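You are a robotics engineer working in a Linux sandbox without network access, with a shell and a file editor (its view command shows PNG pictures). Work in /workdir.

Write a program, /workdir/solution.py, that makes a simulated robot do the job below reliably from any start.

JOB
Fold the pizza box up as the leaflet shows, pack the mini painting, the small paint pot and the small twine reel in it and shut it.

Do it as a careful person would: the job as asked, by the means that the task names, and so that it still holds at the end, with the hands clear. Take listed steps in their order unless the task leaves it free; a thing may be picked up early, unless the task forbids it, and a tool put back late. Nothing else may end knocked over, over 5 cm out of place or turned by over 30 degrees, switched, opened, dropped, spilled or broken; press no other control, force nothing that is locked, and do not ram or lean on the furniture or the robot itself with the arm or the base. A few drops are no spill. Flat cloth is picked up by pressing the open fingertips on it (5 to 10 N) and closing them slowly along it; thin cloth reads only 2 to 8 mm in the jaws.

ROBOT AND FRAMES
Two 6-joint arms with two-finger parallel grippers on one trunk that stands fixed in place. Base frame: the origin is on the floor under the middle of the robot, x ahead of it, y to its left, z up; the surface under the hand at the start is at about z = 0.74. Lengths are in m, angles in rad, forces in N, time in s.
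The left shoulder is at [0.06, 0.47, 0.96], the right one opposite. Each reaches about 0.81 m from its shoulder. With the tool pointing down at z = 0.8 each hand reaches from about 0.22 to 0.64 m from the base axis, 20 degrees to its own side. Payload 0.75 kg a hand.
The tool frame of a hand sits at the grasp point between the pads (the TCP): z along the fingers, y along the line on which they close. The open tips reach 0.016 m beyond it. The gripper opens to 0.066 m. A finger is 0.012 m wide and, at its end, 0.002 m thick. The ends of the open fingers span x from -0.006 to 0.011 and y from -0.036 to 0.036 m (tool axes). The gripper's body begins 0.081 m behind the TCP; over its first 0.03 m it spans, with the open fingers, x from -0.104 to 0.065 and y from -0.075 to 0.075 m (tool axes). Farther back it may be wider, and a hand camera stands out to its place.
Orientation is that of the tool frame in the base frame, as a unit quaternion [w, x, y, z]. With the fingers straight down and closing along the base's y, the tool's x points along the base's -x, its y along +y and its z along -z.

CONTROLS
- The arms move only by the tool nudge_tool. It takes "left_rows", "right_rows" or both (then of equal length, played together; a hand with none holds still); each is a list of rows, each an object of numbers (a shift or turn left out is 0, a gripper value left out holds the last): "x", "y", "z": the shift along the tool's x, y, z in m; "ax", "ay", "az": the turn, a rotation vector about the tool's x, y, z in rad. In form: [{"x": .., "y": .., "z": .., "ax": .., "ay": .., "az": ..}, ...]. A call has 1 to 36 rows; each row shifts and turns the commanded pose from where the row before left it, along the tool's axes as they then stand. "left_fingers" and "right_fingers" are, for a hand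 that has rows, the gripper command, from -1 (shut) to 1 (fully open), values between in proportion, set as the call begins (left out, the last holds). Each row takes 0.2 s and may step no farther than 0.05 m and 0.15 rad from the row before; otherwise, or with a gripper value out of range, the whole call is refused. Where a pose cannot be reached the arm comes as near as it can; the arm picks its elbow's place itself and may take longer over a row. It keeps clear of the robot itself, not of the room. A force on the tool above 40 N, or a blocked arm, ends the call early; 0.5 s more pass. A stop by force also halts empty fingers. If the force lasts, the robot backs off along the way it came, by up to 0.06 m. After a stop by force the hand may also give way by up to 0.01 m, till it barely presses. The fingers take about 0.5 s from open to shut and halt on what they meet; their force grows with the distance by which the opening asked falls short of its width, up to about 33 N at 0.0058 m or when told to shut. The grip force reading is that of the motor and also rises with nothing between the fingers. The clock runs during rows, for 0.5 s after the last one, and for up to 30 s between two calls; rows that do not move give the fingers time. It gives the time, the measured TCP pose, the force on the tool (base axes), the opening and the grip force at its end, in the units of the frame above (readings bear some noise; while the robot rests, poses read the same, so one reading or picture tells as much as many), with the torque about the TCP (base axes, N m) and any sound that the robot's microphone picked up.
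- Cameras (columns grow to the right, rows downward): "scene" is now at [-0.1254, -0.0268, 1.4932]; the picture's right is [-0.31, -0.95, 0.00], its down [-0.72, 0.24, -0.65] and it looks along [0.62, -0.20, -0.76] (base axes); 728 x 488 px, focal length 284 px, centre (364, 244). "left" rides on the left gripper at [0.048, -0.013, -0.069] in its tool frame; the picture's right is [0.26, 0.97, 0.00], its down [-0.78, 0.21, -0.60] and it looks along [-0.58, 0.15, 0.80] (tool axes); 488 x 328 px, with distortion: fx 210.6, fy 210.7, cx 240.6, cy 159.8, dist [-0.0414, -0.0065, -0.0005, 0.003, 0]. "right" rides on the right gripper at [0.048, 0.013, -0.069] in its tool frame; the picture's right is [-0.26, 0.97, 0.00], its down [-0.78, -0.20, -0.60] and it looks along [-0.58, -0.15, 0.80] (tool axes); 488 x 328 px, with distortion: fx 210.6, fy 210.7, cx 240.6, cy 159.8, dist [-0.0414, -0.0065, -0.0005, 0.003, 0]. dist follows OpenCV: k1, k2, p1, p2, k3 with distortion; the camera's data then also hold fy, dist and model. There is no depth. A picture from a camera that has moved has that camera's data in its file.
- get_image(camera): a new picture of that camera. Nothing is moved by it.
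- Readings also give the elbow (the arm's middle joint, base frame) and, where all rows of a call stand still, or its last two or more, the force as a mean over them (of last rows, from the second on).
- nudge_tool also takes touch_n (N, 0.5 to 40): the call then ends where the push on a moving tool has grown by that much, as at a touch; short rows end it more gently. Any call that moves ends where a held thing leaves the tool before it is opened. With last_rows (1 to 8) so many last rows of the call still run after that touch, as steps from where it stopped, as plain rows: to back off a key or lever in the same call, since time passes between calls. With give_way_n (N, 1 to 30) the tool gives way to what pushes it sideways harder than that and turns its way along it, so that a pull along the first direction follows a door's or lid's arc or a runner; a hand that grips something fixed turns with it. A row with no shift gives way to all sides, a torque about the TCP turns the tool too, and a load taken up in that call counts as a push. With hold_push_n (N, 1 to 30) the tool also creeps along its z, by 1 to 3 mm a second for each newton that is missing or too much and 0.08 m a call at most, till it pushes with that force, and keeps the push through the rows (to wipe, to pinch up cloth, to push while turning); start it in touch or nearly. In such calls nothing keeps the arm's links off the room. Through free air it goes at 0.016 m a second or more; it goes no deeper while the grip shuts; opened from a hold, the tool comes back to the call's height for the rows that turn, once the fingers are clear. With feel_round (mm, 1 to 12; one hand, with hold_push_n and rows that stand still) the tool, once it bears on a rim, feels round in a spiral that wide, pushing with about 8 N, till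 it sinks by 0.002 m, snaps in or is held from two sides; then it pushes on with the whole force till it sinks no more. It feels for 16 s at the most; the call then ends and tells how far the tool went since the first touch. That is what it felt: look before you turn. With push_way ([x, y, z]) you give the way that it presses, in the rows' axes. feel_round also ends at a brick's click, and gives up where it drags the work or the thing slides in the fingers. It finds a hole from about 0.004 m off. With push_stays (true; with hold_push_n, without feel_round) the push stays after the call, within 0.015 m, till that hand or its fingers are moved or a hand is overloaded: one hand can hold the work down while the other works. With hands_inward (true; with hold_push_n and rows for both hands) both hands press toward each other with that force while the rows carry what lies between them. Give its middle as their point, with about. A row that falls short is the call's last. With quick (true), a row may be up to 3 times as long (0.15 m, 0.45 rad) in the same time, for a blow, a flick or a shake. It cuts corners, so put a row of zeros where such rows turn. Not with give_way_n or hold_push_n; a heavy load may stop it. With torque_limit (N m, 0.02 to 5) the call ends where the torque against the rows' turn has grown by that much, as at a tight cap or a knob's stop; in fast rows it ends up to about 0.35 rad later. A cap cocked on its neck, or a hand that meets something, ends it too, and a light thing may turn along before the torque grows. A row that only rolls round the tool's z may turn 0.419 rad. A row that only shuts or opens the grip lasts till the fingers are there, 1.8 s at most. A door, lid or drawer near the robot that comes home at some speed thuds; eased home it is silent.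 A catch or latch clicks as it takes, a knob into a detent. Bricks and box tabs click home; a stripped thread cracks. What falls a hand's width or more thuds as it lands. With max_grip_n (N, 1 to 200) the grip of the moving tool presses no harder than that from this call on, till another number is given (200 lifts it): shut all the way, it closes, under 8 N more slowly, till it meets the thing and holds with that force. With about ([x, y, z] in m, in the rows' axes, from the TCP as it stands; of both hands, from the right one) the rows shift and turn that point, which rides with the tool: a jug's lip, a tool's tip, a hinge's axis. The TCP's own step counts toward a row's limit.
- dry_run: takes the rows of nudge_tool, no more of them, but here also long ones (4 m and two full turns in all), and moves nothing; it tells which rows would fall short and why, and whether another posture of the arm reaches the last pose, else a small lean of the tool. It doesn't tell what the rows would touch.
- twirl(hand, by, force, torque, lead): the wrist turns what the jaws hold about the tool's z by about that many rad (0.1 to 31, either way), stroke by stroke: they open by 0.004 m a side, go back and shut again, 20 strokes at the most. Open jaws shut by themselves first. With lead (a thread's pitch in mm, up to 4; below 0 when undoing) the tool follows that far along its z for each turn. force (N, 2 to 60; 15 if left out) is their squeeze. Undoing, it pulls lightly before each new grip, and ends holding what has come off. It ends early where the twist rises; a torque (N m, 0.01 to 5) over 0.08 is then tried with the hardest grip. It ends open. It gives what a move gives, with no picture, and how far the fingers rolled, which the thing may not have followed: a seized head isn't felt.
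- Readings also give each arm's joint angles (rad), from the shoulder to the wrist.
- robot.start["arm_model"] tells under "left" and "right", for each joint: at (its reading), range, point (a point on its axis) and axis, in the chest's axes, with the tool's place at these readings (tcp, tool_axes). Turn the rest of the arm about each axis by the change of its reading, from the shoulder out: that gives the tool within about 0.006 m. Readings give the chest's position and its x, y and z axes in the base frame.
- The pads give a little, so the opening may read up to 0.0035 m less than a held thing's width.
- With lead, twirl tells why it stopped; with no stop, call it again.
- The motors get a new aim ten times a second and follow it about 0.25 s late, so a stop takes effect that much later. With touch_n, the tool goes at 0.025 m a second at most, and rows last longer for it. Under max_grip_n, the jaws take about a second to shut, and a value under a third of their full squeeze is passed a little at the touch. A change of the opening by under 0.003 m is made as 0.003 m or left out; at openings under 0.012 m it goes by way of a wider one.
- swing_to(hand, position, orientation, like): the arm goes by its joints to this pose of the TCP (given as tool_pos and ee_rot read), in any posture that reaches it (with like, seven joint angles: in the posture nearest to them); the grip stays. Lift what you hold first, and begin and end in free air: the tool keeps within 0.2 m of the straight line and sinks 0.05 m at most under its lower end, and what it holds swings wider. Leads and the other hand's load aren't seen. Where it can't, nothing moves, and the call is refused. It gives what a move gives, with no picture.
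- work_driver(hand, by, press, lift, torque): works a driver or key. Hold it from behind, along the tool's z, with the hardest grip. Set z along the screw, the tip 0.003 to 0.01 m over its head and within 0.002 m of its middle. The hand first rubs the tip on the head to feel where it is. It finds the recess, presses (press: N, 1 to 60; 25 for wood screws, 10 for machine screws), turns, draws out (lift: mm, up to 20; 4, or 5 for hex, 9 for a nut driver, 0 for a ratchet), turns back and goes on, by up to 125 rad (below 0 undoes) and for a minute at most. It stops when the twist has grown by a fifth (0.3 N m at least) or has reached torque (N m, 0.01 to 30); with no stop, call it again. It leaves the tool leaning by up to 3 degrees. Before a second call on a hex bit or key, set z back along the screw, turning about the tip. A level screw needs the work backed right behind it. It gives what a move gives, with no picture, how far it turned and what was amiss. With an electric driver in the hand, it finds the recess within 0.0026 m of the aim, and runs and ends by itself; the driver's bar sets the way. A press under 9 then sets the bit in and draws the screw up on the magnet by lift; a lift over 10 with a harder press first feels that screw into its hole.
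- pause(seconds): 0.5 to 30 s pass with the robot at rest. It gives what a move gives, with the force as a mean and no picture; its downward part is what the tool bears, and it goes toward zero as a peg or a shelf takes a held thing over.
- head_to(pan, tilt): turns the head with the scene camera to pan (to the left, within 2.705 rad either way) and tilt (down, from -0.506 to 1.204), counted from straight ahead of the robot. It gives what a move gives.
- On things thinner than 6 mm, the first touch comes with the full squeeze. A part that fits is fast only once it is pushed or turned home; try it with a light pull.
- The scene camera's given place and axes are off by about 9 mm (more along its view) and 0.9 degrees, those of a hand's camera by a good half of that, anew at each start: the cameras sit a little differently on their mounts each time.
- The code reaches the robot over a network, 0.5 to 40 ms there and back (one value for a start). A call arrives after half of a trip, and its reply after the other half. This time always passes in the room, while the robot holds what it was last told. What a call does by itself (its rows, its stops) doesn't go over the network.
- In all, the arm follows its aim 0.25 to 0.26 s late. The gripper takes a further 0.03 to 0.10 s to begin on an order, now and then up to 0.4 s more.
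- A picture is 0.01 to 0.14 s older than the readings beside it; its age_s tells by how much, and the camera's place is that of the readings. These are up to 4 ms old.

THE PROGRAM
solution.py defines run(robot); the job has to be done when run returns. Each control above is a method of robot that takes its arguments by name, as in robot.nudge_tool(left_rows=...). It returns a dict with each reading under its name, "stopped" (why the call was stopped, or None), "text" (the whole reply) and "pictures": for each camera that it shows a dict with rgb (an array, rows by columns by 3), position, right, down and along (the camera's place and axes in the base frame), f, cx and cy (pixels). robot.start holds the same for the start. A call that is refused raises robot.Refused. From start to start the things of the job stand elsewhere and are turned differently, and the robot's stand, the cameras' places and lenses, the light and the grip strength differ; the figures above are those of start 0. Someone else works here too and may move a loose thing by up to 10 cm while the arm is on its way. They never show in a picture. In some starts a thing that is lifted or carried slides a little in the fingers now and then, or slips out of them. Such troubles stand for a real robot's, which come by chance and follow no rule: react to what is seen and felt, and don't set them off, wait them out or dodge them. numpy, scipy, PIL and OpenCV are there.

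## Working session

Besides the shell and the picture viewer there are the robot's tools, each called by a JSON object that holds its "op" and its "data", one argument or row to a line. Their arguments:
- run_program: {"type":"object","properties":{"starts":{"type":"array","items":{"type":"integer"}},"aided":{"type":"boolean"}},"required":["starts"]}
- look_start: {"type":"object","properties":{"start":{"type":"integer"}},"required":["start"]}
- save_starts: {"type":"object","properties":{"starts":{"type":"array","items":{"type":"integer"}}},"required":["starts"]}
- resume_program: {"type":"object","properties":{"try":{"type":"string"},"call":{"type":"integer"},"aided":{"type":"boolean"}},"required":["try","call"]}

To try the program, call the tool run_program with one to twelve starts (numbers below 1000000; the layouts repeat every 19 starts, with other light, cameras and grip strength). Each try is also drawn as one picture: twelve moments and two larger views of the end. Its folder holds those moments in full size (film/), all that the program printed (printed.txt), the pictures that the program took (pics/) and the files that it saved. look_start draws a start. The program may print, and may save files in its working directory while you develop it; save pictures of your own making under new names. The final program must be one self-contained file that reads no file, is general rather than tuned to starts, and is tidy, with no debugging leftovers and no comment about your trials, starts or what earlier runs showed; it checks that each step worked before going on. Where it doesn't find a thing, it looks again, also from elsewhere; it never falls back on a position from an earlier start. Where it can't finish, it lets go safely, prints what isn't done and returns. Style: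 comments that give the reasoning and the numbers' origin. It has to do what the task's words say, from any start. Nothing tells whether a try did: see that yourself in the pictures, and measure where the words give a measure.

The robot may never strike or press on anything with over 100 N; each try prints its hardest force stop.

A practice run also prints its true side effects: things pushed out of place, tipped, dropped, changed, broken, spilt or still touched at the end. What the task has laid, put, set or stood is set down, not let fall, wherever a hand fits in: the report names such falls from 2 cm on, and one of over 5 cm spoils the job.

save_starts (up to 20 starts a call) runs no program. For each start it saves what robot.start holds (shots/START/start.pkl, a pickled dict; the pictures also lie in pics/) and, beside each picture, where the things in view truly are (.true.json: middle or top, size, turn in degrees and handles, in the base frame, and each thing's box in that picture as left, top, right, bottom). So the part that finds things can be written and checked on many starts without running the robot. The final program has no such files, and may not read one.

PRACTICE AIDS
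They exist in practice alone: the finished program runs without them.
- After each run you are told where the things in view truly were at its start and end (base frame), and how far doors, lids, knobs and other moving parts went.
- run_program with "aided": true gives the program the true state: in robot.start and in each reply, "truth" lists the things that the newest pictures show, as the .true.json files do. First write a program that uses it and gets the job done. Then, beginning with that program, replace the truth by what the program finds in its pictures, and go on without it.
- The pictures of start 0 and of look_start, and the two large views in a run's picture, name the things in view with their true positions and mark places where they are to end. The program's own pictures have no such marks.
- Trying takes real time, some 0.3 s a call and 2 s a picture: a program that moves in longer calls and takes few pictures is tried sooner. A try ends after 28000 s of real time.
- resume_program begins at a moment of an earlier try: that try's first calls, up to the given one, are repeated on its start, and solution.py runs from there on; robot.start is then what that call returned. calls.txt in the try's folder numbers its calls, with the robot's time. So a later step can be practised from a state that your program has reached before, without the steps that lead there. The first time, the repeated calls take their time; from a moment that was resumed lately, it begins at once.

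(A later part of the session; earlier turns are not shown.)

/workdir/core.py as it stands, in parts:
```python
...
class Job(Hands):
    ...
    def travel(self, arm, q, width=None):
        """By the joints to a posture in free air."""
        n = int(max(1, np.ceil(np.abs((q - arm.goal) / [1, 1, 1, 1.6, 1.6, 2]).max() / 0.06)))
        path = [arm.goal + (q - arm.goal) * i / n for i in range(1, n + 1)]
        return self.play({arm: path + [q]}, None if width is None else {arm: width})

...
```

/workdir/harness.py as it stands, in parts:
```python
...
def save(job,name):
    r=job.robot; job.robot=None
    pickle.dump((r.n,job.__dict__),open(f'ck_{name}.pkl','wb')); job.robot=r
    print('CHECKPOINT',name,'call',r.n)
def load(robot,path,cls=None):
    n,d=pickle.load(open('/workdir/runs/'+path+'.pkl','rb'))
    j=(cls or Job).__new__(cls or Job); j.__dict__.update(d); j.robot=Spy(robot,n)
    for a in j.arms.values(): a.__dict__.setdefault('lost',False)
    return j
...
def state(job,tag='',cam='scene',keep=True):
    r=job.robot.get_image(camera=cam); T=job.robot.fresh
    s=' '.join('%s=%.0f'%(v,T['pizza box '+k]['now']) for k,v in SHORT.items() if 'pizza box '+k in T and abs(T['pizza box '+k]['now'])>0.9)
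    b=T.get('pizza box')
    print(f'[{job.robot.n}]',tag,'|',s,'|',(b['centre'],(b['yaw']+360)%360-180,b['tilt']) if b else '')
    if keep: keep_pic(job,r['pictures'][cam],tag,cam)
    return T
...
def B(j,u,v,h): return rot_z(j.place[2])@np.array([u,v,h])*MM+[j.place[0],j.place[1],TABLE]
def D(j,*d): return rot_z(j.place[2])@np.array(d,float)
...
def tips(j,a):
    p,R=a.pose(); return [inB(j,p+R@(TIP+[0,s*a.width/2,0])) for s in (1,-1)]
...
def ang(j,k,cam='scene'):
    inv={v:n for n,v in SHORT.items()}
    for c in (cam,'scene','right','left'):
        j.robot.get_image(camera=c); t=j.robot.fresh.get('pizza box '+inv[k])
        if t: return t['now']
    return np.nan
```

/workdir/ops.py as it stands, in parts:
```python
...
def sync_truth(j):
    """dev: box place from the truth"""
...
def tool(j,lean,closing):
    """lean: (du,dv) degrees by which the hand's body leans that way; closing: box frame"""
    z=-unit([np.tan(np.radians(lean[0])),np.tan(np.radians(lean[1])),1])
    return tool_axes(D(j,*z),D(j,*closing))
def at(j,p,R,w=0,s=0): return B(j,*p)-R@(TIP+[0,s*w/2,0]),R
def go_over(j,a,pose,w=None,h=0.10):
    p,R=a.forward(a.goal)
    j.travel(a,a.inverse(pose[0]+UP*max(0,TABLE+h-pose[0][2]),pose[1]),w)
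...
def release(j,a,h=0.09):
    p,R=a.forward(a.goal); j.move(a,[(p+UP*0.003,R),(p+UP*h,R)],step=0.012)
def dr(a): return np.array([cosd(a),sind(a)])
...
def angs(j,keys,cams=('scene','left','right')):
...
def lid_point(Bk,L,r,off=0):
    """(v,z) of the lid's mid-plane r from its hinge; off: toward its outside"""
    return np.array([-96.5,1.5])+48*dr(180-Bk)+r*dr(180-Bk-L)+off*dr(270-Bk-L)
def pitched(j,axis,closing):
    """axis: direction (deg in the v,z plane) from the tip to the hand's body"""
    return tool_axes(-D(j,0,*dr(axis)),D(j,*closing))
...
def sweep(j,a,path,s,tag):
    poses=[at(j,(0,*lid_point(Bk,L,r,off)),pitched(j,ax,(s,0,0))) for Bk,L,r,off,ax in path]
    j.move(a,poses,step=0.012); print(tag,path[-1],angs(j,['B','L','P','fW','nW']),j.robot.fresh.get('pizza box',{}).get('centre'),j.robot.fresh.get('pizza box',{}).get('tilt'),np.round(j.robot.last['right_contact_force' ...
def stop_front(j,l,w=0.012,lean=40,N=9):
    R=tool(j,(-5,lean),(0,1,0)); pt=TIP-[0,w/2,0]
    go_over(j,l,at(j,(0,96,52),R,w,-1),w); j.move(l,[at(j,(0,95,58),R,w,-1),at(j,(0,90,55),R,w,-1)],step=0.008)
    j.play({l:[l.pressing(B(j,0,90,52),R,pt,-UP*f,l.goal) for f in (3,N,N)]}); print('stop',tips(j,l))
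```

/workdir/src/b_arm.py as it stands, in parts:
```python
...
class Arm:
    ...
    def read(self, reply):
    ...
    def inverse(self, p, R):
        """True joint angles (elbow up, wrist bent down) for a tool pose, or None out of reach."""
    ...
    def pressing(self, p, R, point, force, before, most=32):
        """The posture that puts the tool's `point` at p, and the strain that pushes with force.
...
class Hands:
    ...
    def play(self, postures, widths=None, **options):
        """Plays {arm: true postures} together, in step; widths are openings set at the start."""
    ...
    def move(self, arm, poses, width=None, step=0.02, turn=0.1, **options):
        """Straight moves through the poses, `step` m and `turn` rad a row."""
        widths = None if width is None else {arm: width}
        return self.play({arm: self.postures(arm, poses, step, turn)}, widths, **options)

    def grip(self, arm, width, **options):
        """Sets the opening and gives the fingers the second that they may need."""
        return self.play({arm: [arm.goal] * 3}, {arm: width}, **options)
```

{"op": "resume_program", "data": {
  "try": "061_start12",
  "call": 823,
  "aided": true
}}

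```text
start 12: the program ran to its end; ended at 1084 s after 106 calls; force stops 1, the hardest at 40 N; side effects: none; picture: runs/063_start12/film.png
truly, at the start (base frame, m): pizza box middle [0.368, -0.109, 0.741], turned 165.0 degrees; mini painting middle [0.455, 0.193, 0.752], turned -92.0 degrees; pizza box inside top [0.367, -0.11, 0.743], turned 165.0 degrees; small paint pot middle [0.365, 0.197, 0.754], turned -92.0 degrees; small twine reel middle [0.288, 0.199, 0.754], turned -92.0 degrees; pizza box right side middle [0.256, -0.079, 0.741], turned to 0.0 degrees (shut 90.0, open 0.0); pizza box right front ear middle [0.287, 0.039, 0.741], turned to -0.0 degrees (shut 90.0, open 0.0); pizza box front wall middle [0.399, 0.008, 0.741], turned to -0.0 degrees (shut 90.0, open 0.0); pizza box right back ear middle [0.226, -0.196, 0.741], turned to 0.0 degrees (shut 90.0, open 0.0); pizza box wall top middle [0.406, 0.034, 0.741], turned to -0.0 degrees (shut 90.0, open 0.0); pizza box inner wall middle [0.412, 0.06, 0.741], turned to 0.0 degrees (shut 90.0, open 0.0); pizza box back wall middle [0.337, -0.226, 0.741], turned to -0.0 degrees (shut 90.0, open 0.0); pizza box left side middle [0.48, -0.138, 0.741], turned to 0.0 degrees (shut 90.0, open 0.0); pizza box left front ear middle [0.511, -0.02, 0.741], turned to -0.0 degrees (shut 90.0, open 0.0); pizza box left back ear middle [0.449, -0.255, 0.741], turned to 0.0 degrees (shut 90.0, open 0.0); kit tray middle [0.375, 0.196, 0.745], turned -92.0 degrees
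truly, at the end (base frame, m): pizza box middle [0.387, -0.113, 0.741], turned 179.0 degrees; mini painting middle [0.455, 0.193, 0.752], turned -92.0 degrees; pizza box inside top [0.387, -0.115, 0.743], turned 179.0 degrees; small paint pot middle [0.365, 0.197, 0.754], turned -92.0 degrees; small twine reel middle [0.288, 0.199, 0.754], turned -92.0 degrees; pizza box wall top middle [0.389, -0.02, 0.79], turned to 82.6 degrees (shut 90.0, open 0.0); pizza box front wall middle [0.389, -0.016, 0.766], turned to 89.4 degrees (shut 90.0, open 0.0); pizza box inner wall middle [0.389, -0.023, 0.767], turned to 96.5 degrees (shut 90.0, open 0.0); pizza box left side middle [0.479, -0.115, 0.766], turned to 88.8 degrees (shut 90.0, open 0.0); pizza box right side middle [0.296, -0.112, 0.766], turned to 89.8 degrees (shut 90.0, open 0.0); pizza box left back ear middle [0.451, -0.207, 0.766], turned to 90.2 degrees (shut 90.0, open 0.0); pizza box right back ear middle [0.321, -0.205, 0.766], turned to 89.9 degrees (shut 90.0, open 0.0); pizza box back wall middle [0.385, -0.234, 0.744], turned to 5.6 degrees (shut 90.0, open 0.0); kit tray middle [0.375, 0.196, 0.745], turned -92.0 degrees; box leaflet middle [0.643, -0.112, 0.873], turned -87.0 degrees; pizza box lid middle [0.383, -0.348, 0.761], turned to 3.3 degrees (shut 90.0, open 0.0)
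truly, parts that move: pizza box right side turns from 90 (shut) to 0 (open) degrees: 0 at the start, 0 to 89.9 on the way, 89.8 at the end; pizza box right front ear turns from 90 (shut) to 0 (open) degrees: -0 at the start, -0 to 89.6 on the way, 89.6 at the end; pizza box front wall turns from 90 (shut) to 0 (open) degrees: -0 at the start, -0 to 89.5 on the way, 89.4 at the end; pizza box right back ear turns from 90 (shut) to 0 (open) degrees: 0 at the start, 0 to 89.9 on the way, 89.9 at the end; pizza box wall top turns from 90 (shut) to 0 (open) degrees: -0 at the start, -0 to 82.6 on the way, 82.6 at the end; pizza box inner wall turns from 90 (shut) to 0 (open) degrees: 0 at the start, 0 to 96.5 on the way, 96.5 at the end; pizza box back wall turns from 90 (shut) to 0 (open) degrees: -0 at the start, -0.1 to 31.7 on the way, 5.6 at the end; pizza box left side turns from 90 (shut) to 0 (open) degrees: 0 at the start, 0 to 88.8 on the way, 88.8 at the end
 -9.  34.] 0.1 trim 6 P=157
   t26 [[0.4, -286.8, 3.8], [0.5, -303.6, 11.8]] w 18.6 [-1. -5. 20.] 0.0 trim 0 P=158
   t15 [[0.5, -287.0, 3.2], [0.7, -304.9, 8.1]] w 18.6 [ 1. -5. 20.] 0.0 trim 0 P=166
   t5 [[0.3, -283.3, 3.6], [0.5, -304.6, 5.6]] w 21.4 [ 6. -3. 17.] 2.6 trim 0 P=172
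flap 99.3 [ 386.  -111.    -0.5]
CHECKPOINT P2 call 862
w 0.0022
lifted B=32 L=20 P=84
rest B=3 L=2 P=90
[872] lifted | fS=89 nS=90 fBE=90 nBE=90 F=89 T=83 B=3 L=2 fW=103 nW=88 P=90 | ([0.386, -0.112, 0.741], 0.0, 0)
   [876] STOPPED stopped in row 11 (right hand): the force on the tool passed its limit at 40 N (the readings are from after the stop); the commanded pose is now the measured one
under (3.0, 2.2, 165, 12, 152) B=3 L=2 P=90 fW=103 nW=88 [0.386, -0.112, 0.741] 0 [-3.  3.  2.]
up (90, 35, 110, 2, 135) B=6 L=4 fW=102 nW=88 [0.386, -0.111, 0.741] 0 [-6. -4.  2.]
[883] over | fS=89 nS=90 fFE=90 nFE=90 fBE=90 nBE=90 F=89 T=83 I=96 B=6 L=4 | ([0.386, -0.111, 0.741], 0.0, 0)
back (45, 10, 95, 15, 165) L=3 P=98 fW=102 nW=88 [0.386, -0.111, 0.742] 0 [-4.  1.  4.]
[889] rest | fS=89 nS=90 fFE=90 nFE=90 F=89 T=83 I=96 L=3 fW=102 nW=88 P=98 | ([0.386, -0.111, 0.741], 0.0, 0)
CHECKPOINT up call 889
shut (90, 35, 60, 2, 138) B=5 L=3 [0.387, -0.113, 0.744] 1 [ 0.  0. -6.]
[896] L35 | fS=89 nS=90 fFE=90 nFE=90 fBE=90 nBE=90 F=89 T=83 I=96 B=5 L=3 | ([0.387, -0.113, 0.744], -1.0, 1)
shut (90, 62, 65, 2, 115) B=5 L=3 [0.387, -0.113, 0.744] 1 [-6. -5.  1.]
[901] L62 | fS=89 nS=90 nFE=90 fBE=90 nBE=90 F=89 T=83 I=96 B=5 L=3 | ([0.387, -0.113, 0.744], -1.0, 1)
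shut (90, 72, 72, 2, 108) B=5 L=3 [0.387, -0.113, 0.744] 2 [-6. -5.  0.]
[906] L72 | fS=89 nS=90 nFE=90 fBE=90 nBE=90 F=89 T=83 I=96 B=5 L=3 | ([0.387, -0.113, 0.744], -1.0, 2)
shut (90, 80, 80, 2, 104) B=5 L=3 fW=102 [0.387, -0.113, 0.744] 2 [-6. -5.  1.]
[911] L80 | fS=89 nS=90 fBE=90 nBE=90 F=89 T=83 I=96 B=5 L=3 fW=102 | ([0.387, -0.113, 0.744], -1.0, 2)
shut (90, 90, 90, 2, 100) B=5 L=3 fW=102 [0.387, -0.113, 0.744] 2 [-6. -6.  0.]
[916] L90 | fS=89 nS=90 fBE=90 nBE=90 F=89 T=83 I=96 B=5 L=3 fW=102 | ([0.387, -0.113, 0.744], -1.0, 2)
shut (90, 93, 100, 0, 100) B=5 L=3 [0.387, -0.113, 0.744] 2 [-6. -7.  1.]
[921] L93 | fS=89 nS=90 fBE=90 nBE=90 F=89 T=83 I=96 B=5 L=3 | ([0.387, -0.113, 0.744], -1.0, 2)
CHECKPOINT shut call 921
B=6 L=3
[927] end | fS=89 nS=90 fBE=90 nBE=90 F=89 T=83 I=96 B=6 L=3 | ([0.387, -0.113, 0.741], -1.0, 0)
[929] end | fS=89 nS=90 fBE=90 nBE=90 F=89 T=83 I=96 B=6 L=3 | ([0.387, -0.113, 0.741], -1.0, 0)
```

```bash
cd /workdir; cat >> ops.py <<'E'
def lift_lid(j,a,P,to=58):
    def pose(Bk,h=20):
        f=180-Bk-P
        v,z=lid_point(Bk,0,183+min(4,Bk*0.15))+h*dr(f); ax=f+min(12,Bk*0.3)
        return at(j,(0,v,z),pitched(j,ax,(0,*dr(ax-90))))
    go_over(j,a,pose(0,70),0.04); j.move(a,[pose(0,70),pose(0)],step=0.012); j.grip(a,0,max_grip_n=20); print('w',a.width)
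    j.move(a,[pose(b) for b in np.linspace(5,to,11)],step=0.02); print('lifted',angs(j,'BLP'))
    j.move(a,[pose(b) for b in np.linspace(to-5,18,7)],step=0.02)
    j.grip(a,0.04,max_grip_n=200); j.move(a,[pose(18,75)]); print('rest',angs(j,'BLP'))
def fork(j,a,path,w,tag,step=0.012):
    poses=[at(j,(0,*lid_point(Bk,L,r,off)),pitched(j,ax,(0,*dr(ax-90))),w,-1) for Bk,L,r,off,ax in path]
    j.move(a,poses,w,step=step); print(tag,path[-1],angs(j,['B','L','P','fW','nW']),j.robot.fresh.get('pizza box',{}).get('centre'),j.robot.fresh.get('pizza box',{}).get('tilt'),np.round(j.robot.last['right_contact_force']))
E
cat > solution.py <<'E'
import sys; sys.path.insert(0,'/workdir')
from ops import *
def run(robot):
    j=load(robot,'063_start12/ck_P2'); a=j.arms['right']; l=j.arms['left']
    lift_lid(j,a,99); state(j,'lifted')
    Bk,L=ang(j,'B'),ang(j,'L')
    fork(j,a,[(Bk,L,215,-90,110),(Bk,L,225,-20,125),(Bk,L,205,15,135),(Bk,L,168,12,140)],OPEN,'under',0.02); state(j,'under')
    fork(j,a,[(35,3,165,2,145),(55,7,162,2,135),(70,10,160,2,120),(85,15,160,2,100),(90,33,160,2,82)],OPEN,'up'); state(j,'over')
    fork(j,a,[(85,15,160,2,100),(60,12,160,2,122),(38,10,165,5,138),(38,10,225,5,138)],OPEN,'back'); release(j,l,0.07); state(j,'rest'); save(j,'up')
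    R=tool(j,(-5,50),(0,1,0)); go_over(j,l,at(j,(0,115,40),R),0.0); j.move(l,[at(j,(0,112,36),R),at(j,(0,101,36),R)],step=0.008)
    fork(j,a,[(38,10,215,45,150),(38,10,130,35,160),(38,10,95,15,170)],0,'behind',0.02)
    for path in ([(55,14,85,2,168),(70,20,75,2,160),(85,25,65,2,148),(90,35,60,2,138)],[(90,50,58,2,125),(90,62,65,2,115)],[(90,72,72,2,108)],[(90,80,80,2,104)],[(90,90,90,2,100)],[(90,93,100,0,100)]):
        fork(j,a,path,0,'shut'); state(j,'L%d'%path[-1][1])
    save(j,'shut')
    j.move(l,[at(j,(0,125,75),R)]); print(angs(j,'BLP')); release(j,a,0.1); state(j,'end'); j.robot.pause(seconds=5); state(j,'end')
E
```

```text
(no output)
```

{"op": "resume_program", "data": {
  "try": "063_start12",
  "call": 862,
  "aided": true
}}

```text
start 12: the program ran to its end; ended at 1088 s after 51 calls; force stops 1, the hardest at 40 N; side effects: kit box lid is still touched; picture: runs/064_start12/film.png
truly, at the start (base frame, m): pizza box middle [0.368, -0.109, 0.741], turned 165.0 degrees; mini painting middle [0.455, 0.193, 0.752], turned -92.0 degrees; pizza box inside top [0.367, -0.11, 0.743], turned 165.0 degrees; small paint pot middle [0.365, 0.197, 0.754], turned -92.0 degrees; small twine reel middle [0.288, 0.199, 0.754], turned -92.0 degrees; pizza box right side middle [0.256, -0.079, 0.741], turned to 0.0 degrees (shut 90.0, open 0.0); pizza box right front ear middle [0.287, 0.039, 0.741], turned to -0.0 degrees (shut 90.0, open 0.0); pizza box front wall middle [0.399, 0.008, 0.741], turned to -0.0 degrees (shut 90.0, open 0.0); pizza box right back ear middle [0.226, -0.196, 0.741], turned to 0.0 degrees (shut 90.0, open 0.0); pizza box wall top middle [0.406, 0.034, 0.741], turned to -0.0 degrees (shut 90.0, open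 0.0); pizza box inner wall middle [0.412, 0.06, 0.741], turned to 0.0 degrees (shut 90.0, open 0.0); pizza box back wall middle [0.337, -0.226, 0.741], turned to -0.0 degrees (shut 90.0, open 0.0); pizza box left side middle [0.48, -0.138, 0.741], turned to 0.0 degrees (shut 90.0, open 0.0); pizza box left front ear middle [0.511, -0.02, 0.741], turned to -0.0 degrees (shut 90.0, open 0.0); pizza box left back ear middle [0.449, -0.255, 0.741], turned to 0.0 degrees (shut 90.0, open 0.0); kit tray middle [0.375, 0.196, 0.745], turned -92.0 degrees
truly, at the end (base frame, m): pizza box middle [0.406, -0.036, 0.741], turned 178.0 degrees; mini painting middle [0.455, 0.193, 0.752], turned -92.0 degrees; pizza box inside top [0.406, -0.038, 0.743], turned 178.0 degrees; small paint pot middle [0.365, 0.197, 0.754], turned -92.0 degrees; small twine reel middle [0.288, 0.199, 0.754], turned -92.0 degrees; pizza box lid flap middle [0.405, -0.087, 0.951], turned to 92.3 degrees (shut 90.0, open 0.0); pizza box wall top middle [0.409, 0.057, 0.79], turned to 83.1 degrees (shut 90.0, open 0.0); pizza box lid middle [0.404, -0.132, 0.87], turned to 48.6 degrees (shut 90.0, open 0.0); pizza box inner wall middle [0.409, 0.053, 0.767], turned to 96.0 degrees (shut 90.0, open 0.0); pizza box front wall middle [0.409, 0.061, 0.766], turned to 89.4 degrees (shut 90.0, open 0.0); pizza box right lid wing middle [0.317, -0.111, 0.868], turned to 88.3 degrees (shut 90.0, open 0.0); pizza box right side middle [0.315, -0.034, 0.766], turned to 89.7 degrees (shut 90.0, open 0.0); pizza box left side middle [0.498, -0.039, 0.766], turned to 88.8 degrees (shut 90.0, open 0.0); pizza box back wall middle [0.403, -0.146, 0.762], turned to 58.1 degrees (shut 90.0, open 0.0); pizza box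 left back ear middle [0.469, -0.131, 0.766], turned to 89.8 degrees (shut 90.0, open 0.0); kit tray middle [0.375, 0.196, 0.745], turned -92.0 degrees
truly, parts that move: pizza box right side turns from 90 (shut) to 0 (open) degrees: 0 at the start, 0 to 89.9 on the way, 89.7 at the end; pizza box right front ear turns from 90 (shut) to 0 (open) degrees: -0 at the start, -0 to -0 on the way, -0 at the end; pizza box front wall turns from 90 (shut) to 0 (open) degrees: -0 at the start, -0 to 90.5 on the way, 89.4 at the end; pizza box right back ear turns from 90 (shut) to 0 (open) degrees: 0 at the start, 0 to 90 on the way, 90 at the end; pizza box wall top turns from 90 (shut) to 0 (open) degrees: -0 at the start, -0 to 83.1 on the way, 83.1 at the end; pizza box inner wall turns from 90 (shut) to 0 (open) degrees: 0 at the start, 0 to 96.5 on the way, 96 at the end; pizza box back wall turns from 90 (shut) to 0 (open) degrees: -0 at the start, -0.1 to 90.9 on the way, 58.1 at the end; pizza box left side turns from 90 (shut) to 0 (open) degrees: 0 at the start, 0 to 88.9 on the way, 88.8 at the end
B=13 L=-1 P=92
[872] lifted | fS=89 nS=90 fBE=90 nBE=90 F=89 T=83 B=13 L=-1 fW=103 nW=88 P=92 | ([0.386, -0.111, 0.741], -1.0, 0)
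under (12.6, -1.3, 168, 12, 140) B=13 L=-1 P=92 fW=103 nW=88 [0.386, -0.112, 0.741] 0 [ 0. -0.  2.]
[877] under | fS=89 nS=90 fBE=90 nBE=90 F=89 T=83 B=13 L=-1 fW=103 nW=88 P=92 | ([0.386, -0.112, 0.741], -1.0, 0)
up (90, 33, 160, 2, 82) B=90 L=31 P=92 fW=102 nW=88 [0.386, -0.112, 0.741] 0 [ -8. -11.  -2.]
[881] over | fS=89 nS=90 fBE=90 F=90 T=83 B=90 L=31 fW=102 nW=88 P=92 | ([0.386, -0.112, 0.741], -1.0, 0)
back (38, 10, 225, 5, 138) B=37 L=10 P=92 fW=102 nW=88 [0.386, -0.112, 0.741] 0 [ 0.  1. -5.]
[885] rest | fS=89 nS=90 fBE=90 nBE=90 F=90 T=83 B=37 L=10 fW=102 nW=88 P=92 | ([0.386, -0.111, 0.741], -1.0, 0)
CHECKPOINT up call 885
behind (38, 10, 95, 15, 170) B=37 L=10 P=92 fW=102 nW=88 [0.386, -0.111, 0.741] 0 [-4.  1.  4.]
shut (90, 35, 60, 2, 138) B=90 L=29 P=92 fW=102 nW=88 [0.386, -0.109, 0.741] 0 [-0. -1. -2.]
[892] L35 | fS=89 nS=90 fBE=90 F=90 T=83 B=90 L=29 fW=102 nW=88 P=92 | ([0.386, -0.109, 0.741], -1.0, 0)
shut (90, 62, 65, 2, 115) B=90 L=57 P=92 fW=102 nW=88 [0.386, -0.108, 0.741] 0 [-6. -5.  2.]
[895] L62 | fS=89 nS=90 fBE=90 F=90 T=83 B=90 L=57 fW=102 nW=88 P=92 | ([0.386, -0.108, 0.741], -1.0, 0)
shut (90, 72, 72, 2, 108) B=90 L=68 P=92 fW=102 nW=88 [0.386, -0.108, 0.741] 0 [-6. -6.  2.]
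[898] L72 | fS=89 nS=90 fBE=90 F=90 T=83 B=90 L=68 fW=102 nW=88 P=92 | ([0.386, -0.108, 0.741], -1.0, 0)
shut (90, 80, 80, 2, 104) B=90 L=76 P=92 fW=102 nW=88 [0.386, -0.108, 0.741] 0 [-6. -7.  4.]
[901] L80 | fS=89 nS=90 fBE=90 F=90 T=83 B=90 L=76 fW=102 nW=88 P=92 | ([0.386, -0.108, 0.741], -1.0, 0)
shut (90, 90, 90, 2, 100) B=91 L=76 P=94 fW=102 nW=88 [0.397, -0.099, 0.741] 0 [-10. -17.  23.]
[904] L90 | fS=89 nS=90 fBE=97 F=90 T=83 B=91 L=76 fW=102 nW=88 P=94 | ([0.397, -0.099, 0.741], -1.0, 0)
   [905] STOPPED stopped in row 2 (right hand): the force on the tool passed its limit at 40 N (the readings are from after the stop); the commanded pose is now the measured one
shut (90, 93, 100, 0, 100) B=89 L=78 P=92 fW=102 nW=88 [0.404, -0.095, 0.741] 0 [-2. -1. -0.]
[907] L93 | fS=89 nS=90 fBE=93 F=89 T=83 B=89 L=78 fW=102 nW=88 P=92 | ([0.404, -0.095, 0.741], -1.0, 0)
CHECKPOINT shut call 907
B=90 L=78 P=92
[911] end | fS=89 nS=90 fBE=90 F=89 T=83 I=96 B=58 L=49 fW=102 nW=88 P=92 | ([0.406, -0.036, 0.741], -2.0, 0)
[913] end | fS=89 nS=90 fBE=90 F=89 T=83 I=96 B=58 L=49 fW=102 nW=88 P=92 | ([0.406, -0.036, 0.741], -2.0, 0)
```

```bash
cd /workdir; cat > solution.py <<'E'
import sys; sys.path.insert(0,'/workdir')
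from ops import *
def run(robot):
    j=load(robot,'064_start12/ck_up'); a=j.arms['right']; l=j.arms['left']; sync_truth(j)
    stop_front(j,l,0.013,45,6)
    fork(j,a,[(38,10,215,45,150),(38,10,130,35,160),(38,10,95,15,170)],0,'behind',0.02)
    for path in ([(55,14,85,2,168),(70,20,75,2,160),(85,25,65,2,148),(90,35,60,2,138),(90,50,60,2,125),(90,62,70,2,115),(90,74,80,2,108)],[(90,80,80,2,104)],[(90,85,80,2,104)],[(90,90,85,2,100)],[(90,93,90,0,100)]):
        fork(j,a,path,0,'shut',0.008); state(j,'L%d'%path[-1][1])
    save(j,'shut')
    j.move(l,[at(j,(0,125,85),tool(j,(-5,45),(0,1,0)))]); print(angs(j,'BLP')); release(j,a,0.1); state(j,'end'); j.robot.pause(seconds=5); state(j,'end')
E
```

```text
(no output)
```

{"op": "resume_program", "data": {
  "try": "064_start12",
  "call": 885,
  "aided": true
}}

```text
start 12: the program ran to its end; ended at 1090 s after 27 calls; force stops 0; side effects: kit box lid is still touched; picture: runs/065_start12/film.png
truly, at the start (base frame, m): pizza box middle [0.368, -0.109, 0.741], turned 165.0 degrees; mini painting middle [0.455, 0.193, 0.752], turned -92.0 degrees; pizza box inside top [0.367, -0.11, 0.743], turned 165.0 degrees; small paint pot middle [0.365, 0.197, 0.754], turned -92.0 degrees; small twine reel middle [0.288, 0.199, 0.754], turned -92.0 degrees; pizza box right side middle [0.256, -0.079, 0.741], turned to 0.0 degrees (shut 90.0, open 0.0); pizza box right front ear middle [0.287, 0.039, 0.741], turned to -0.0 degrees (shut 90.0, open 0.0); pizza box front wall middle [0.399, 0.008, 0.741], turned to -0.0 degrees (shut 90.0, open 0.0); pizza box right back ear middle [0.226, -0.196, 0.741], turned to 0.0 degrees (shut 90.0, open 0.0); pizza box wall top middle [0.406, 0.034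, 0.741], turned to -0.0 degrees (shut 90.0, open 0.0); pizza box inner wall middle [0.412, 0.06, 0.741], turned to 0.0 degrees (shut 90.0, open 0.0); pizza box back wall middle [0.337, -0.226, 0.741], turned to -0.0 degrees (shut 90.0, open 0.0); pizza box left side middle [0.48, -0.138, 0.741], turned to 0.0 degrees (shut 90.0, open 0.0); pizza box left front ear middle [0.511, -0.02, 0.741], turned to -0.0 degrees (shut 90.0, open 0.0); pizza box left back ear middle [0.449, -0.255, 0.741], turned to 0.0 degrees (shut 90.0, open 0.0); kit tray middle [0.375, 0.196, 0.745], turned -92.0 degrees
truly, at the end (base frame, m): pizza box middle [0.387, -0.084, 0.741], turned -180.0 degrees; mini painting middle [0.455, 0.193, 0.752], turned -92.0 degrees; pizza box inside top [0.387, -0.086, 0.743], turned -180.0 degrees; small paint pot middle [0.365, 0.197, 0.754], turned -92.0 degrees; small twine reel middle [0.288, 0.199, 0.754], turned -92.0 degrees; pizza box wall top middle [0.387, 0.01, 0.79], turned to 82.8 degrees (shut 90.0, open 0.0); pizza box lid flap middle [0.387, -0.075, 0.919], turned to 99.2 degrees (shut 90.0, open 0.0); pizza box lid middle [0.387, -0.143, 0.86], turned to 58.1 degrees (shut 90.0, open 0.0); pizza box front wall middle [0.387, 0.013, 0.766], turned to 89.4 degrees (shut 90.0, open 0.0); pizza box inner wall middle [0.387, 0.006, 0.767], turned to 96.3 degrees (shut 90.0, open 0.0); pizza box left lid wing middle [0.47, -0.127, 0.851], turned to 102.5 degrees (shut 90.0, open 0.0); pizza box right lid wing middle [0.3, -0.127, 0.851], turned to 88.3 degrees (shut 90.0, open 0.0); pizza box left side middle [0.479, -0.084, 0.766], turned to 89.4 degrees (shut 90.0, open 0.0); pizza box right side middle [0.296, -0.084, 0.766], turned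 to 89.8 degrees (shut 90.0, open 0.0); pizza box back wall middle [0.387, -0.189, 0.764], turned to 68.5 degrees (shut 90.0, open 0.0); pizza box left back ear middle [0.452, -0.178, 0.766], turned to 88.4 degrees (shut 90.0, open 0.0)
truly, parts that move: pizza box right side turns from 90 (shut) to 0 (open) degrees: 0 at the start, 0 to 89.8 on the way, 89.8 at the end; pizza box right front ear turns from 90 (shut) to 0 (open) degrees: -0 at the start, -0 to -0 on the way, -0 at the end; pizza box front wall turns from 90 (shut) to 0 (open) degrees: -0 at the start, -0 to 89.5 on the way, 89.4 at the end; pizza box right back ear turns from 90 (shut) to 0 (open) degrees: 0 at the start, 0 to 90.1 on the way, 90.1 at the end; pizza box wall top turns from 90 (shut) to 0 (open) degrees: -0 at the start, -0 to 82.8 on the way, 82.8 at the end; pizza box inner wall turns from 90 (shut) to 0 (open) degrees: 0 at the start, 0 to 96.5 on the way, 96.3 at the end; pizza box back wall turns from 90 (shut) to 0 (open) degrees: -0 at the start, -0 to 90.6 on the way, 68.5 at the end; pizza box left side turns from 90 (shut) to 0 (open) degrees: 0 at the start, 0 to 89.4 on the way, 89.4 at the end
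stop [array([ 1.6, 99.9, 41.1]), array([ 0.8, 90.4, 50.4])]
behind (38, 10, 95, 15, 170) B=36 L=10 P=92 fW=102 nW=88 [0.386, -0.111, 0.741] 0 [-5.  0.  4.]
shut (90, 74, 80, 2, 108) B=90 L=73 P=92 fW=102 nW=88 [0.386, -0.111, 0.741] 0 [-6. -6.  2.]
[894] L74 | fS=89 fBE=90 nBE=90 F=90 T=83 I=96 B=90 L=73 fW=102 nW=88 P=92 | ([0.386, -0.111, 0.741], -1.0, 0)
shut (90, 80, 80, 2, 104) B=91 L=76 P=97 fW=102 nW=88 [0.386, -0.111, 0.741] 0 [-7. -9.  8.]
[897] L80 | fS=89 fBE=90 nBE=90 F=90 T=83 I=96 B=91 L=76 fW=102 nW=88 P=98 | ([0.386, -0.111, 0.741], -1.0, 0)
shut (90, 85, 80, 2, 104) B=90 L=84 P=99 fW=102 nW=88 [0.386, -0.111, 0.741] 0 [-5. -7.  4.]
[900] L85 | fS=89 fBE=90 nBE=90 F=90 T=83 I=96 B=90 L=84 fW=102 nW=88 P=99 | ([0.386, -0.111, 0.741], -1.0, 0)
shut (90, 90, 85, 2, 100) B=90 L=87 P=105 fW=102 nW=88 [0.386, -0.11, 0.741] 0 [-7. -9.  8.]
[903] L90 | fS=89 nS=90 fBE=90 F=90 T=83 I=96 B=90 L=87 fW=102 nW=88 P=105 | ([0.386, -0.11, 0.741], -1.0, 0)
shut (90, 93, 90, 0, 100) B=90 L=88 P=110 fW=102 nW=88 [0.39, -0.108, 0.741] 0 [-11. -14.  19.]
[906] L93 | fS=89 nS=90 fBE=90 F=90 T=83 I=96 B=90 L=88 fW=102 nW=88 P=110 | ([0.39, -0.108, 0.741], -1.0, 0)
CHECKPOINT shut call 906
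   [907] STOPPED stopped in row 3 (left hand): the held thing left the tool; the commanded pose is now the measured one
   [907] stopped in row 3 (left hand): the held thing left the tool; the commanded pose is now the measured one
B=90 L=92 P=102
[910] end | fS=89 nS=90 fBE=88 F=89 T=83 I=96 B=69 L=58 fW=102 nW=88 P=99 | ([0.387, -0.084, 0.741], 0.0, 0)
[912] end | fS=89 nS=90 fBE=88 F=89 T=83 I=96 B=68 L=58 fW=102 nW=88 P=99 | ([0.387, -0.084, 0.741], 0.0, 0)
```

```bash
cd /workdir; cat >> ops.py <<'E'
def lean_on(j,a,path,w,tag,step=0.012,N=0):
    """front fingertip on the lid"""
    if N:
        qs=[]; q=a.goal
        for Bk,L,r,off,ax in path:
            qs.append(a.pressing(B(j,0,*lid_point(Bk,L,r,off)),pitched(j,ax,(0,*dr(ax-90))),TIP+[0,w/2,0],D(j,0,*(N*dr(90-Bk-L))),q)); q=qs[-1][0]
        j.play({a:qs+qs[-1:]})
    else:
        poses=[at(j,(0,*lid_point(Bk,L,r,off)),pitched(j,ax,(0,*dr(ax-90))),w,1) for Bk,L,r,off,ax in path]
        j.move(a,poses,w,step=step)
    say(j,tag); print('     ',tips(j,a),np.round(j.robot.last['right_contact_force']))
def say(j,tag): print(tag,angs(j,['B','L','P','fW','nW']),j.robot.truth.get('pizza box',{}).get('centre'),j.robot.truth.get('pizza box',{}).get('tilt'))
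E
cat > solution.py <<'E'
import sys; sys.path.insert(0,'/workdir')
from ops import *
def run(robot):
    j=load(robot,'062_start12/ck_up'); a=j.arms['right']; l=j.arms['left']; sync_truth(j)
    R=tool(j,(-5,55),(0,1,0)); go_over(j,l,at(j,(0,115,40),R),0.0); j.move(l,[at(j,(0,112,32),R),at(j,(0,100,32),R)],step=0.008)
    fork(j,a,[(38,10,130,40,160),(38,10,215,55,150)],0,'out',0.02)
    q=a.inverse(*at(j,(0,*lid_point(38,10,215,60)),pitched(j,150,(0,*dr(60))))); 
    w=0.06
    lean_on(j,a,[(38,10,215,45,150),(38,10,130,30,155),(38,10,105,15,160)],w,'behind',0.02)
    lean_on(j,a,[(55,14,90,2,162),(70,20,75,2,160),(85,25,62,2,150),(90,35,55,2,142),(90,48,52,2,136)],w,'L48'); state(j,'L48')
    lean_on(j,a,[(90,55,52,2,132),(90,61,52,2,128),(90,67,52,2,124)],w,'L67',N=4); state(j,'L67')
    W=lambda v,z,lean: (B(j,0,v,z)-tool(j,(-3,lean),(-1,0,0))@np.array([0.008,0,0.017]),tool(j,(-3,lean),(-1,0,0)))
    j.move(l,[at(j,(0,150,50),R),at(j,(0,170,90),R)]); say(j,'free')
    print('x axis',W(140,60,0)[1][:,0])
    j.travel(l,l.inverse(*W(150,90,10)),0.04); j.move(l,[W(135,60,3)]); state(j,'ready'); save(j,'ready')
    for v,lean in ((110,0),(100,2),(92,6),(86,10)):
        j.move(l,[W(v,56,lean)],step=0.006); say(j,'v%d'%v); print('     ',tips(j,l))
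    state(j,'wiped')
    lean_on(j,a,[(90,72,52,2,120),(90,78,52,2,116)],w,'L78',N=5); state(j,'L78')
    j.move(l,[W(87,56,15)],step=0.006)
    lean_on(j,a,[(90,84,52,2,112)],w,'L84',N=7); state(j,'L84')
    j.move(l,[W(110,60,15),W(150,100,15)]); say(j,'left away')
    lean_on(j,a,[(90,90,52,2,107)],w,'L90',N=11); state(j,'L90'); save(j,'shut')
    release(j,a,0.1); state(j,'end'); j.robot.pause(seconds=10); state(j,'end')
E
python3 - <<'E'
import re
s=open('/workdir/solution.py').read()
s=s.replace("""    fork(j,a,[(38,10,130,40,160),(38,10,215,55,150)],0,'out',0.02)
    q=a.inverse(*at(j,(0,*lid_point(38,10,215,60)),pitched(j,150,(0,*dr(60))))); 
""","""    sweep(j,a,[(38,10,130,40,160),(38,10,235,70,150)],-1,'out')
    j.travel(a,a.inverse(*at(j,(0,*lid_point(38,10,235,70)),pitched(j,150,(0,*dr(60))))))
""")
open('/workdir/solution.py','w').write(s)
E
```

```text
(no output)
```

{"op": "resume_program", "data": {
  "try": "062_start12",
  "call": 871,
  "aided": true
}}

```text
start 12: the program ran to its end; ended at 1090 s after 46 calls; force stops 0; side effects: none; picture: runs/066_start12/film.png
truly, at the start (base frame, m): pizza box middle [0.368, -0.109, 0.741], turned 165.0 degrees; mini painting middle [0.455, 0.193, 0.752], turned -92.0 degrees; pizza box inside top [0.367, -0.11, 0.743], turned 165.0 degrees; small paint pot middle [0.365, 0.197, 0.754], turned -92.0 degrees; small twine reel middle [0.288, 0.199, 0.754], turned -92.0 degrees; pizza box right side middle [0.256, -0.079, 0.741], turned to 0.0 degrees (shut 90.0, open 0.0); pizza box right front ear middle [0.287, 0.039, 0.741], turned to -0.0 degrees (shut 90.0, open 0.0); pizza box front wall middle [0.399, 0.008, 0.741], turned to -0.0 degrees (shut 90.0, open 0.0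); pizza box right back ear middle [0.226, -0.196, 0.741], turned to 0.0 degrees (shut 90.0, open 0.0); pizza box wall top middle [0.406, 0.034, 0.741], turned to -0.0 degrees (shut 90.0, open 0.0); pizza box inner wall middle [0.412, 0.06, 0.741], turned to 0.0 degrees (shut 90.0, open 0.0); pizza box back wall middle [0.337, -0.226, 0.741], turned to -0.0 degrees (shut 90.0, open 0.0); pizza box left side middle [0.48, -0.138, 0.741], turned to 0.0 degrees (shut 90.0, open 0.0); pizza box left front ear middle [0.511, -0.02, 0.741], turned to -0.0 degrees (shut 90.0, open 0.0); pizza box left back ear middle [0.449, -0.255, 0.741], turned to 0.0 degrees (shut 90.0, open 0.0); kit tray middle [0.375, 0.196, 0.745], turned -92.0 degrees
truly, at the end (base frame, m): pizza box middle [0.383, -0.112, 0.741], turned -180.0 degrees; mini painting middle [0.455, 0.193, 0.752], turned -92.0 degrees; pizza box inside top [0.383, -0.114, 0.743], turned -180.0 degrees; small paint pot middle [0.365, 0.197, 0.754], turned -92.0 degrees; small twine reel middle [0.288, 0.199, 0.754], turned -92.0 degrees; pizza box wall top middle [0.383, -0.018, 0.79], turned to 83.0 degrees (shut 90.0, open 0.0); pizza box front wall middle [0.383, -0.015, 0.766], turned to 89.4 degrees (shut 90.0, open 0.0); pizza box inner wall middle [0.383, -0.022, 0.767], turned to 96.1 degrees (shut 90.0, open 0.0); pizza box lid flap middle [0.383, -0.026, 0.763], turned to 88.2 degrees (shut 90.0, open 0.0); pizza box back wall middle [0.384, -0.208, 0.766], turned to 90.0 degrees (shut 90.0, open 0.0); pizza box lid middle [0.383, -0.117, 0.786], turned to 92.1 degrees (shut 90.0, open 0.0); pizza box left back ear middle [0.449, -0.205, 0.766], turned to 89.6 degrees (shut 90.0, open 0.0); pizza box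 right back ear middle [0.319, -0.205, 0.766], turned to 90.1 degrees (shut 90.0, open 0.0); pizza box left lid wing middle [0.466, -0.114, 0.768], turned to 102.5 degrees (shut 90.0, open 0.0); pizza box left side middle [0.475, -0.111, 0.766], turned to 89.4 degrees (shut 90.0, open 0.0); pizza box right lid wing middle [0.296, -0.115, 0.767], turned to 88.3 degrees (shut 90.0, open 0.0)
truly, parts that move: pizza box right side turns from 90 (shut) to 0 (open) degrees: 0 at the start, 0 to 89.9 on the way, 89.8 at the end; pizza box right front ear turns from 90 (shut) to 0 (open) degrees: -0 at the start, -0 to -0 on the way, -0 at the end; pizza box front wall turns from 90 (shut) to 0 (open) degrees: -0 at the start, -0 to 89.6 on the way, 89.4 at the end; pizza box right back ear turns from 90 (shut) to 0 (open) degrees: 0 at the start, 0 to 90.1 on the way, 90.1 at the end; pizza box wall top turns from 90 (shut) to 0 (open) degrees: -0 at the start, -0 to 83 on the way, 83 at the end; pizza box inner wall turns from 90 (shut) to 0 (open) degrees: 0 at the start, 0 to 96.5 on the way, 96.1 at the end; pizza box back wall turns from 90 (shut) to 0 (open) degrees: -0 at the start, -0.1 to 90.5 on the way, 90 at the end; pizza box left side turns from 90 (shut) to 0 (open) degrees: 0 at the start, 0 to 89.4 on the way, 89.4 at the end
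99.1]), array([  -1. , -237.5,   42.8])] [ 2. -0.  2.]
L48 B=90 L=39 P=54 fW=102 nW=88 [0.387, -0.111, 0.741] 0
      [array([  3.5, -61.3,  89.4]), array([   3.4, -103.1,   45.6])] [-1. -1. -1.]
[884] L48 | fS=89 nS=90 fBE=90 nBE=90 F=90 T=83 I=96 B=90 L=39 fW=102 nW=88 P=54 | ([0.387, -0.111, 0.741], 0.0, 0)
L67 B=90 L=66 P=54 fW=102 nW=88 [0.385, -0.111, 0.741] 0
      [array([ -2.1, -50.4,  68.9]), array([  -2.3, -100.3,   35.5])] [ 0. -1. -2.]
[887] L67 | fS=89 nS=90 fBE=90 nBE=90 F=90 T=83 I=96 B=90 L=66 fW=102 nW=88 P=54 | ([0.385, -0.111, 0.741], -1.0, 0)
free B=90 L=66 P=54 fW=102 nW=88 [0.385, -0.111, 0.741] 0
x axis [ 0. -1. -0.]
[892] ready | fS=89 nS=90 fBE=90 nBE=90 F=89 T=83 I=96 B=90 L=64 fW=102 nW=88 P=54 | ([0.385, -0.109, 0.741], -1.0, 0)
CHECKPOINT ready call 892
v110 B=90 L=64 P=71 fW=102 nW=88 [0.385, -0.108, 0.741] 0
      [array([-17.5, 119.5,  53.6]), array([ 22.5, 119.2,  55.7])]
v100 B=90 L=63 P=86 fW=102 nW=88 [0.386, -0.108, 0.741] 0
      [array([-16.6, 108.4,  52.4]), array([ 23.3, 108.4,  54.4])]
v92 B=90 L=63 P=90 fW=102 nW=88 [0.386, -0.108, 0.741] 0
      [array([-17.1, 102.3,  51. ]), array([ 22.8, 102.2,  52.8])]
v86 B=90 L=62 P=93 fW=102 nW=88 [0.386, -0.108, 0.741] 0
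      [array([-16.1,  96.9,  51.3]), array([23.8, 96.9, 53.4])]
[901] wiped | fS=89 nS=90 fBE=90 nBE=90 F=90 T=83 I=96 B=90 L=62 fW=102 nW=88 P=93 | ([0.386, -0.108, 0.741], 0.0, 0)
L78 B=90 L=70 P=100 fW=102 nW=88 [0.386, -0.108, 0.741] 0
      [array([  0.4, -46.9,  66.4]), array([   0.5, -100.9,   39.9])] [-5. -7. 10.]
[904] L78 | fS=89 nS=90 fBE=90 nBE=90 F=90 T=83 I=96 B=90 L=70 fW=102 nW=88 P=100 | ([0.386, -0.108, 0.741], 0.0, 0)
L84 B=90 L=83 P=94 fW=102 nW=88 [0.384, -0.111, 0.741] 0
      [array([ -0.9, -47.2,  56. ]), array([  -1. , -103. ,   33.8])] [-5. -4.  6.]
[908] L84 | fS=89 nS=90 fBE=90 nBE=90 F=89 T=83 I=96 B=90 L=83 fW=102 nW=88 P=94 | ([0.384, -0.111, 0.741], 0.0, 0)
left away B=90 L=83 P=94 fW=102 nW=88 [0.384, -0.111, 0.741] 0
L90 B=90 L=92 P=88 fW=102 nW=88 [0.383, -0.112, 0.741] 0
      [array([ -2.1, -47.6,  48.9]), array([  -2.7, -105.6,   31.8])] [-5. -4.  7.]
[913] L90 | fS=89 nS=90 fBE=90 nBE=90 F=89 T=83 I=96 B=90 L=92 fW=102 nW=88 P=88 | ([0.383, -0.112, 0.741], 0.0, 0)
CHECKPOINT shut call 913
[915] end | fS=89 nS=90 fBE=90 nBE=90 F=89 T=83 I=96 B=90 L=92 fW=102 nW=88 P=88 | ([0.383, -0.112, 0.741], 0.0, 0)
[917] end | fS=89 nS=90 fBE=90 nBE=90 F=89 T=83 I=96 B=90 L=92 fW=102 nW=88 P=88 | ([0.383, -0.112, 0.741], 0.0, 0)
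```

```bash
cd /workdir; grep -c -i "click\|heard" runs/066_start12/printed.txt
```

```text
0
```

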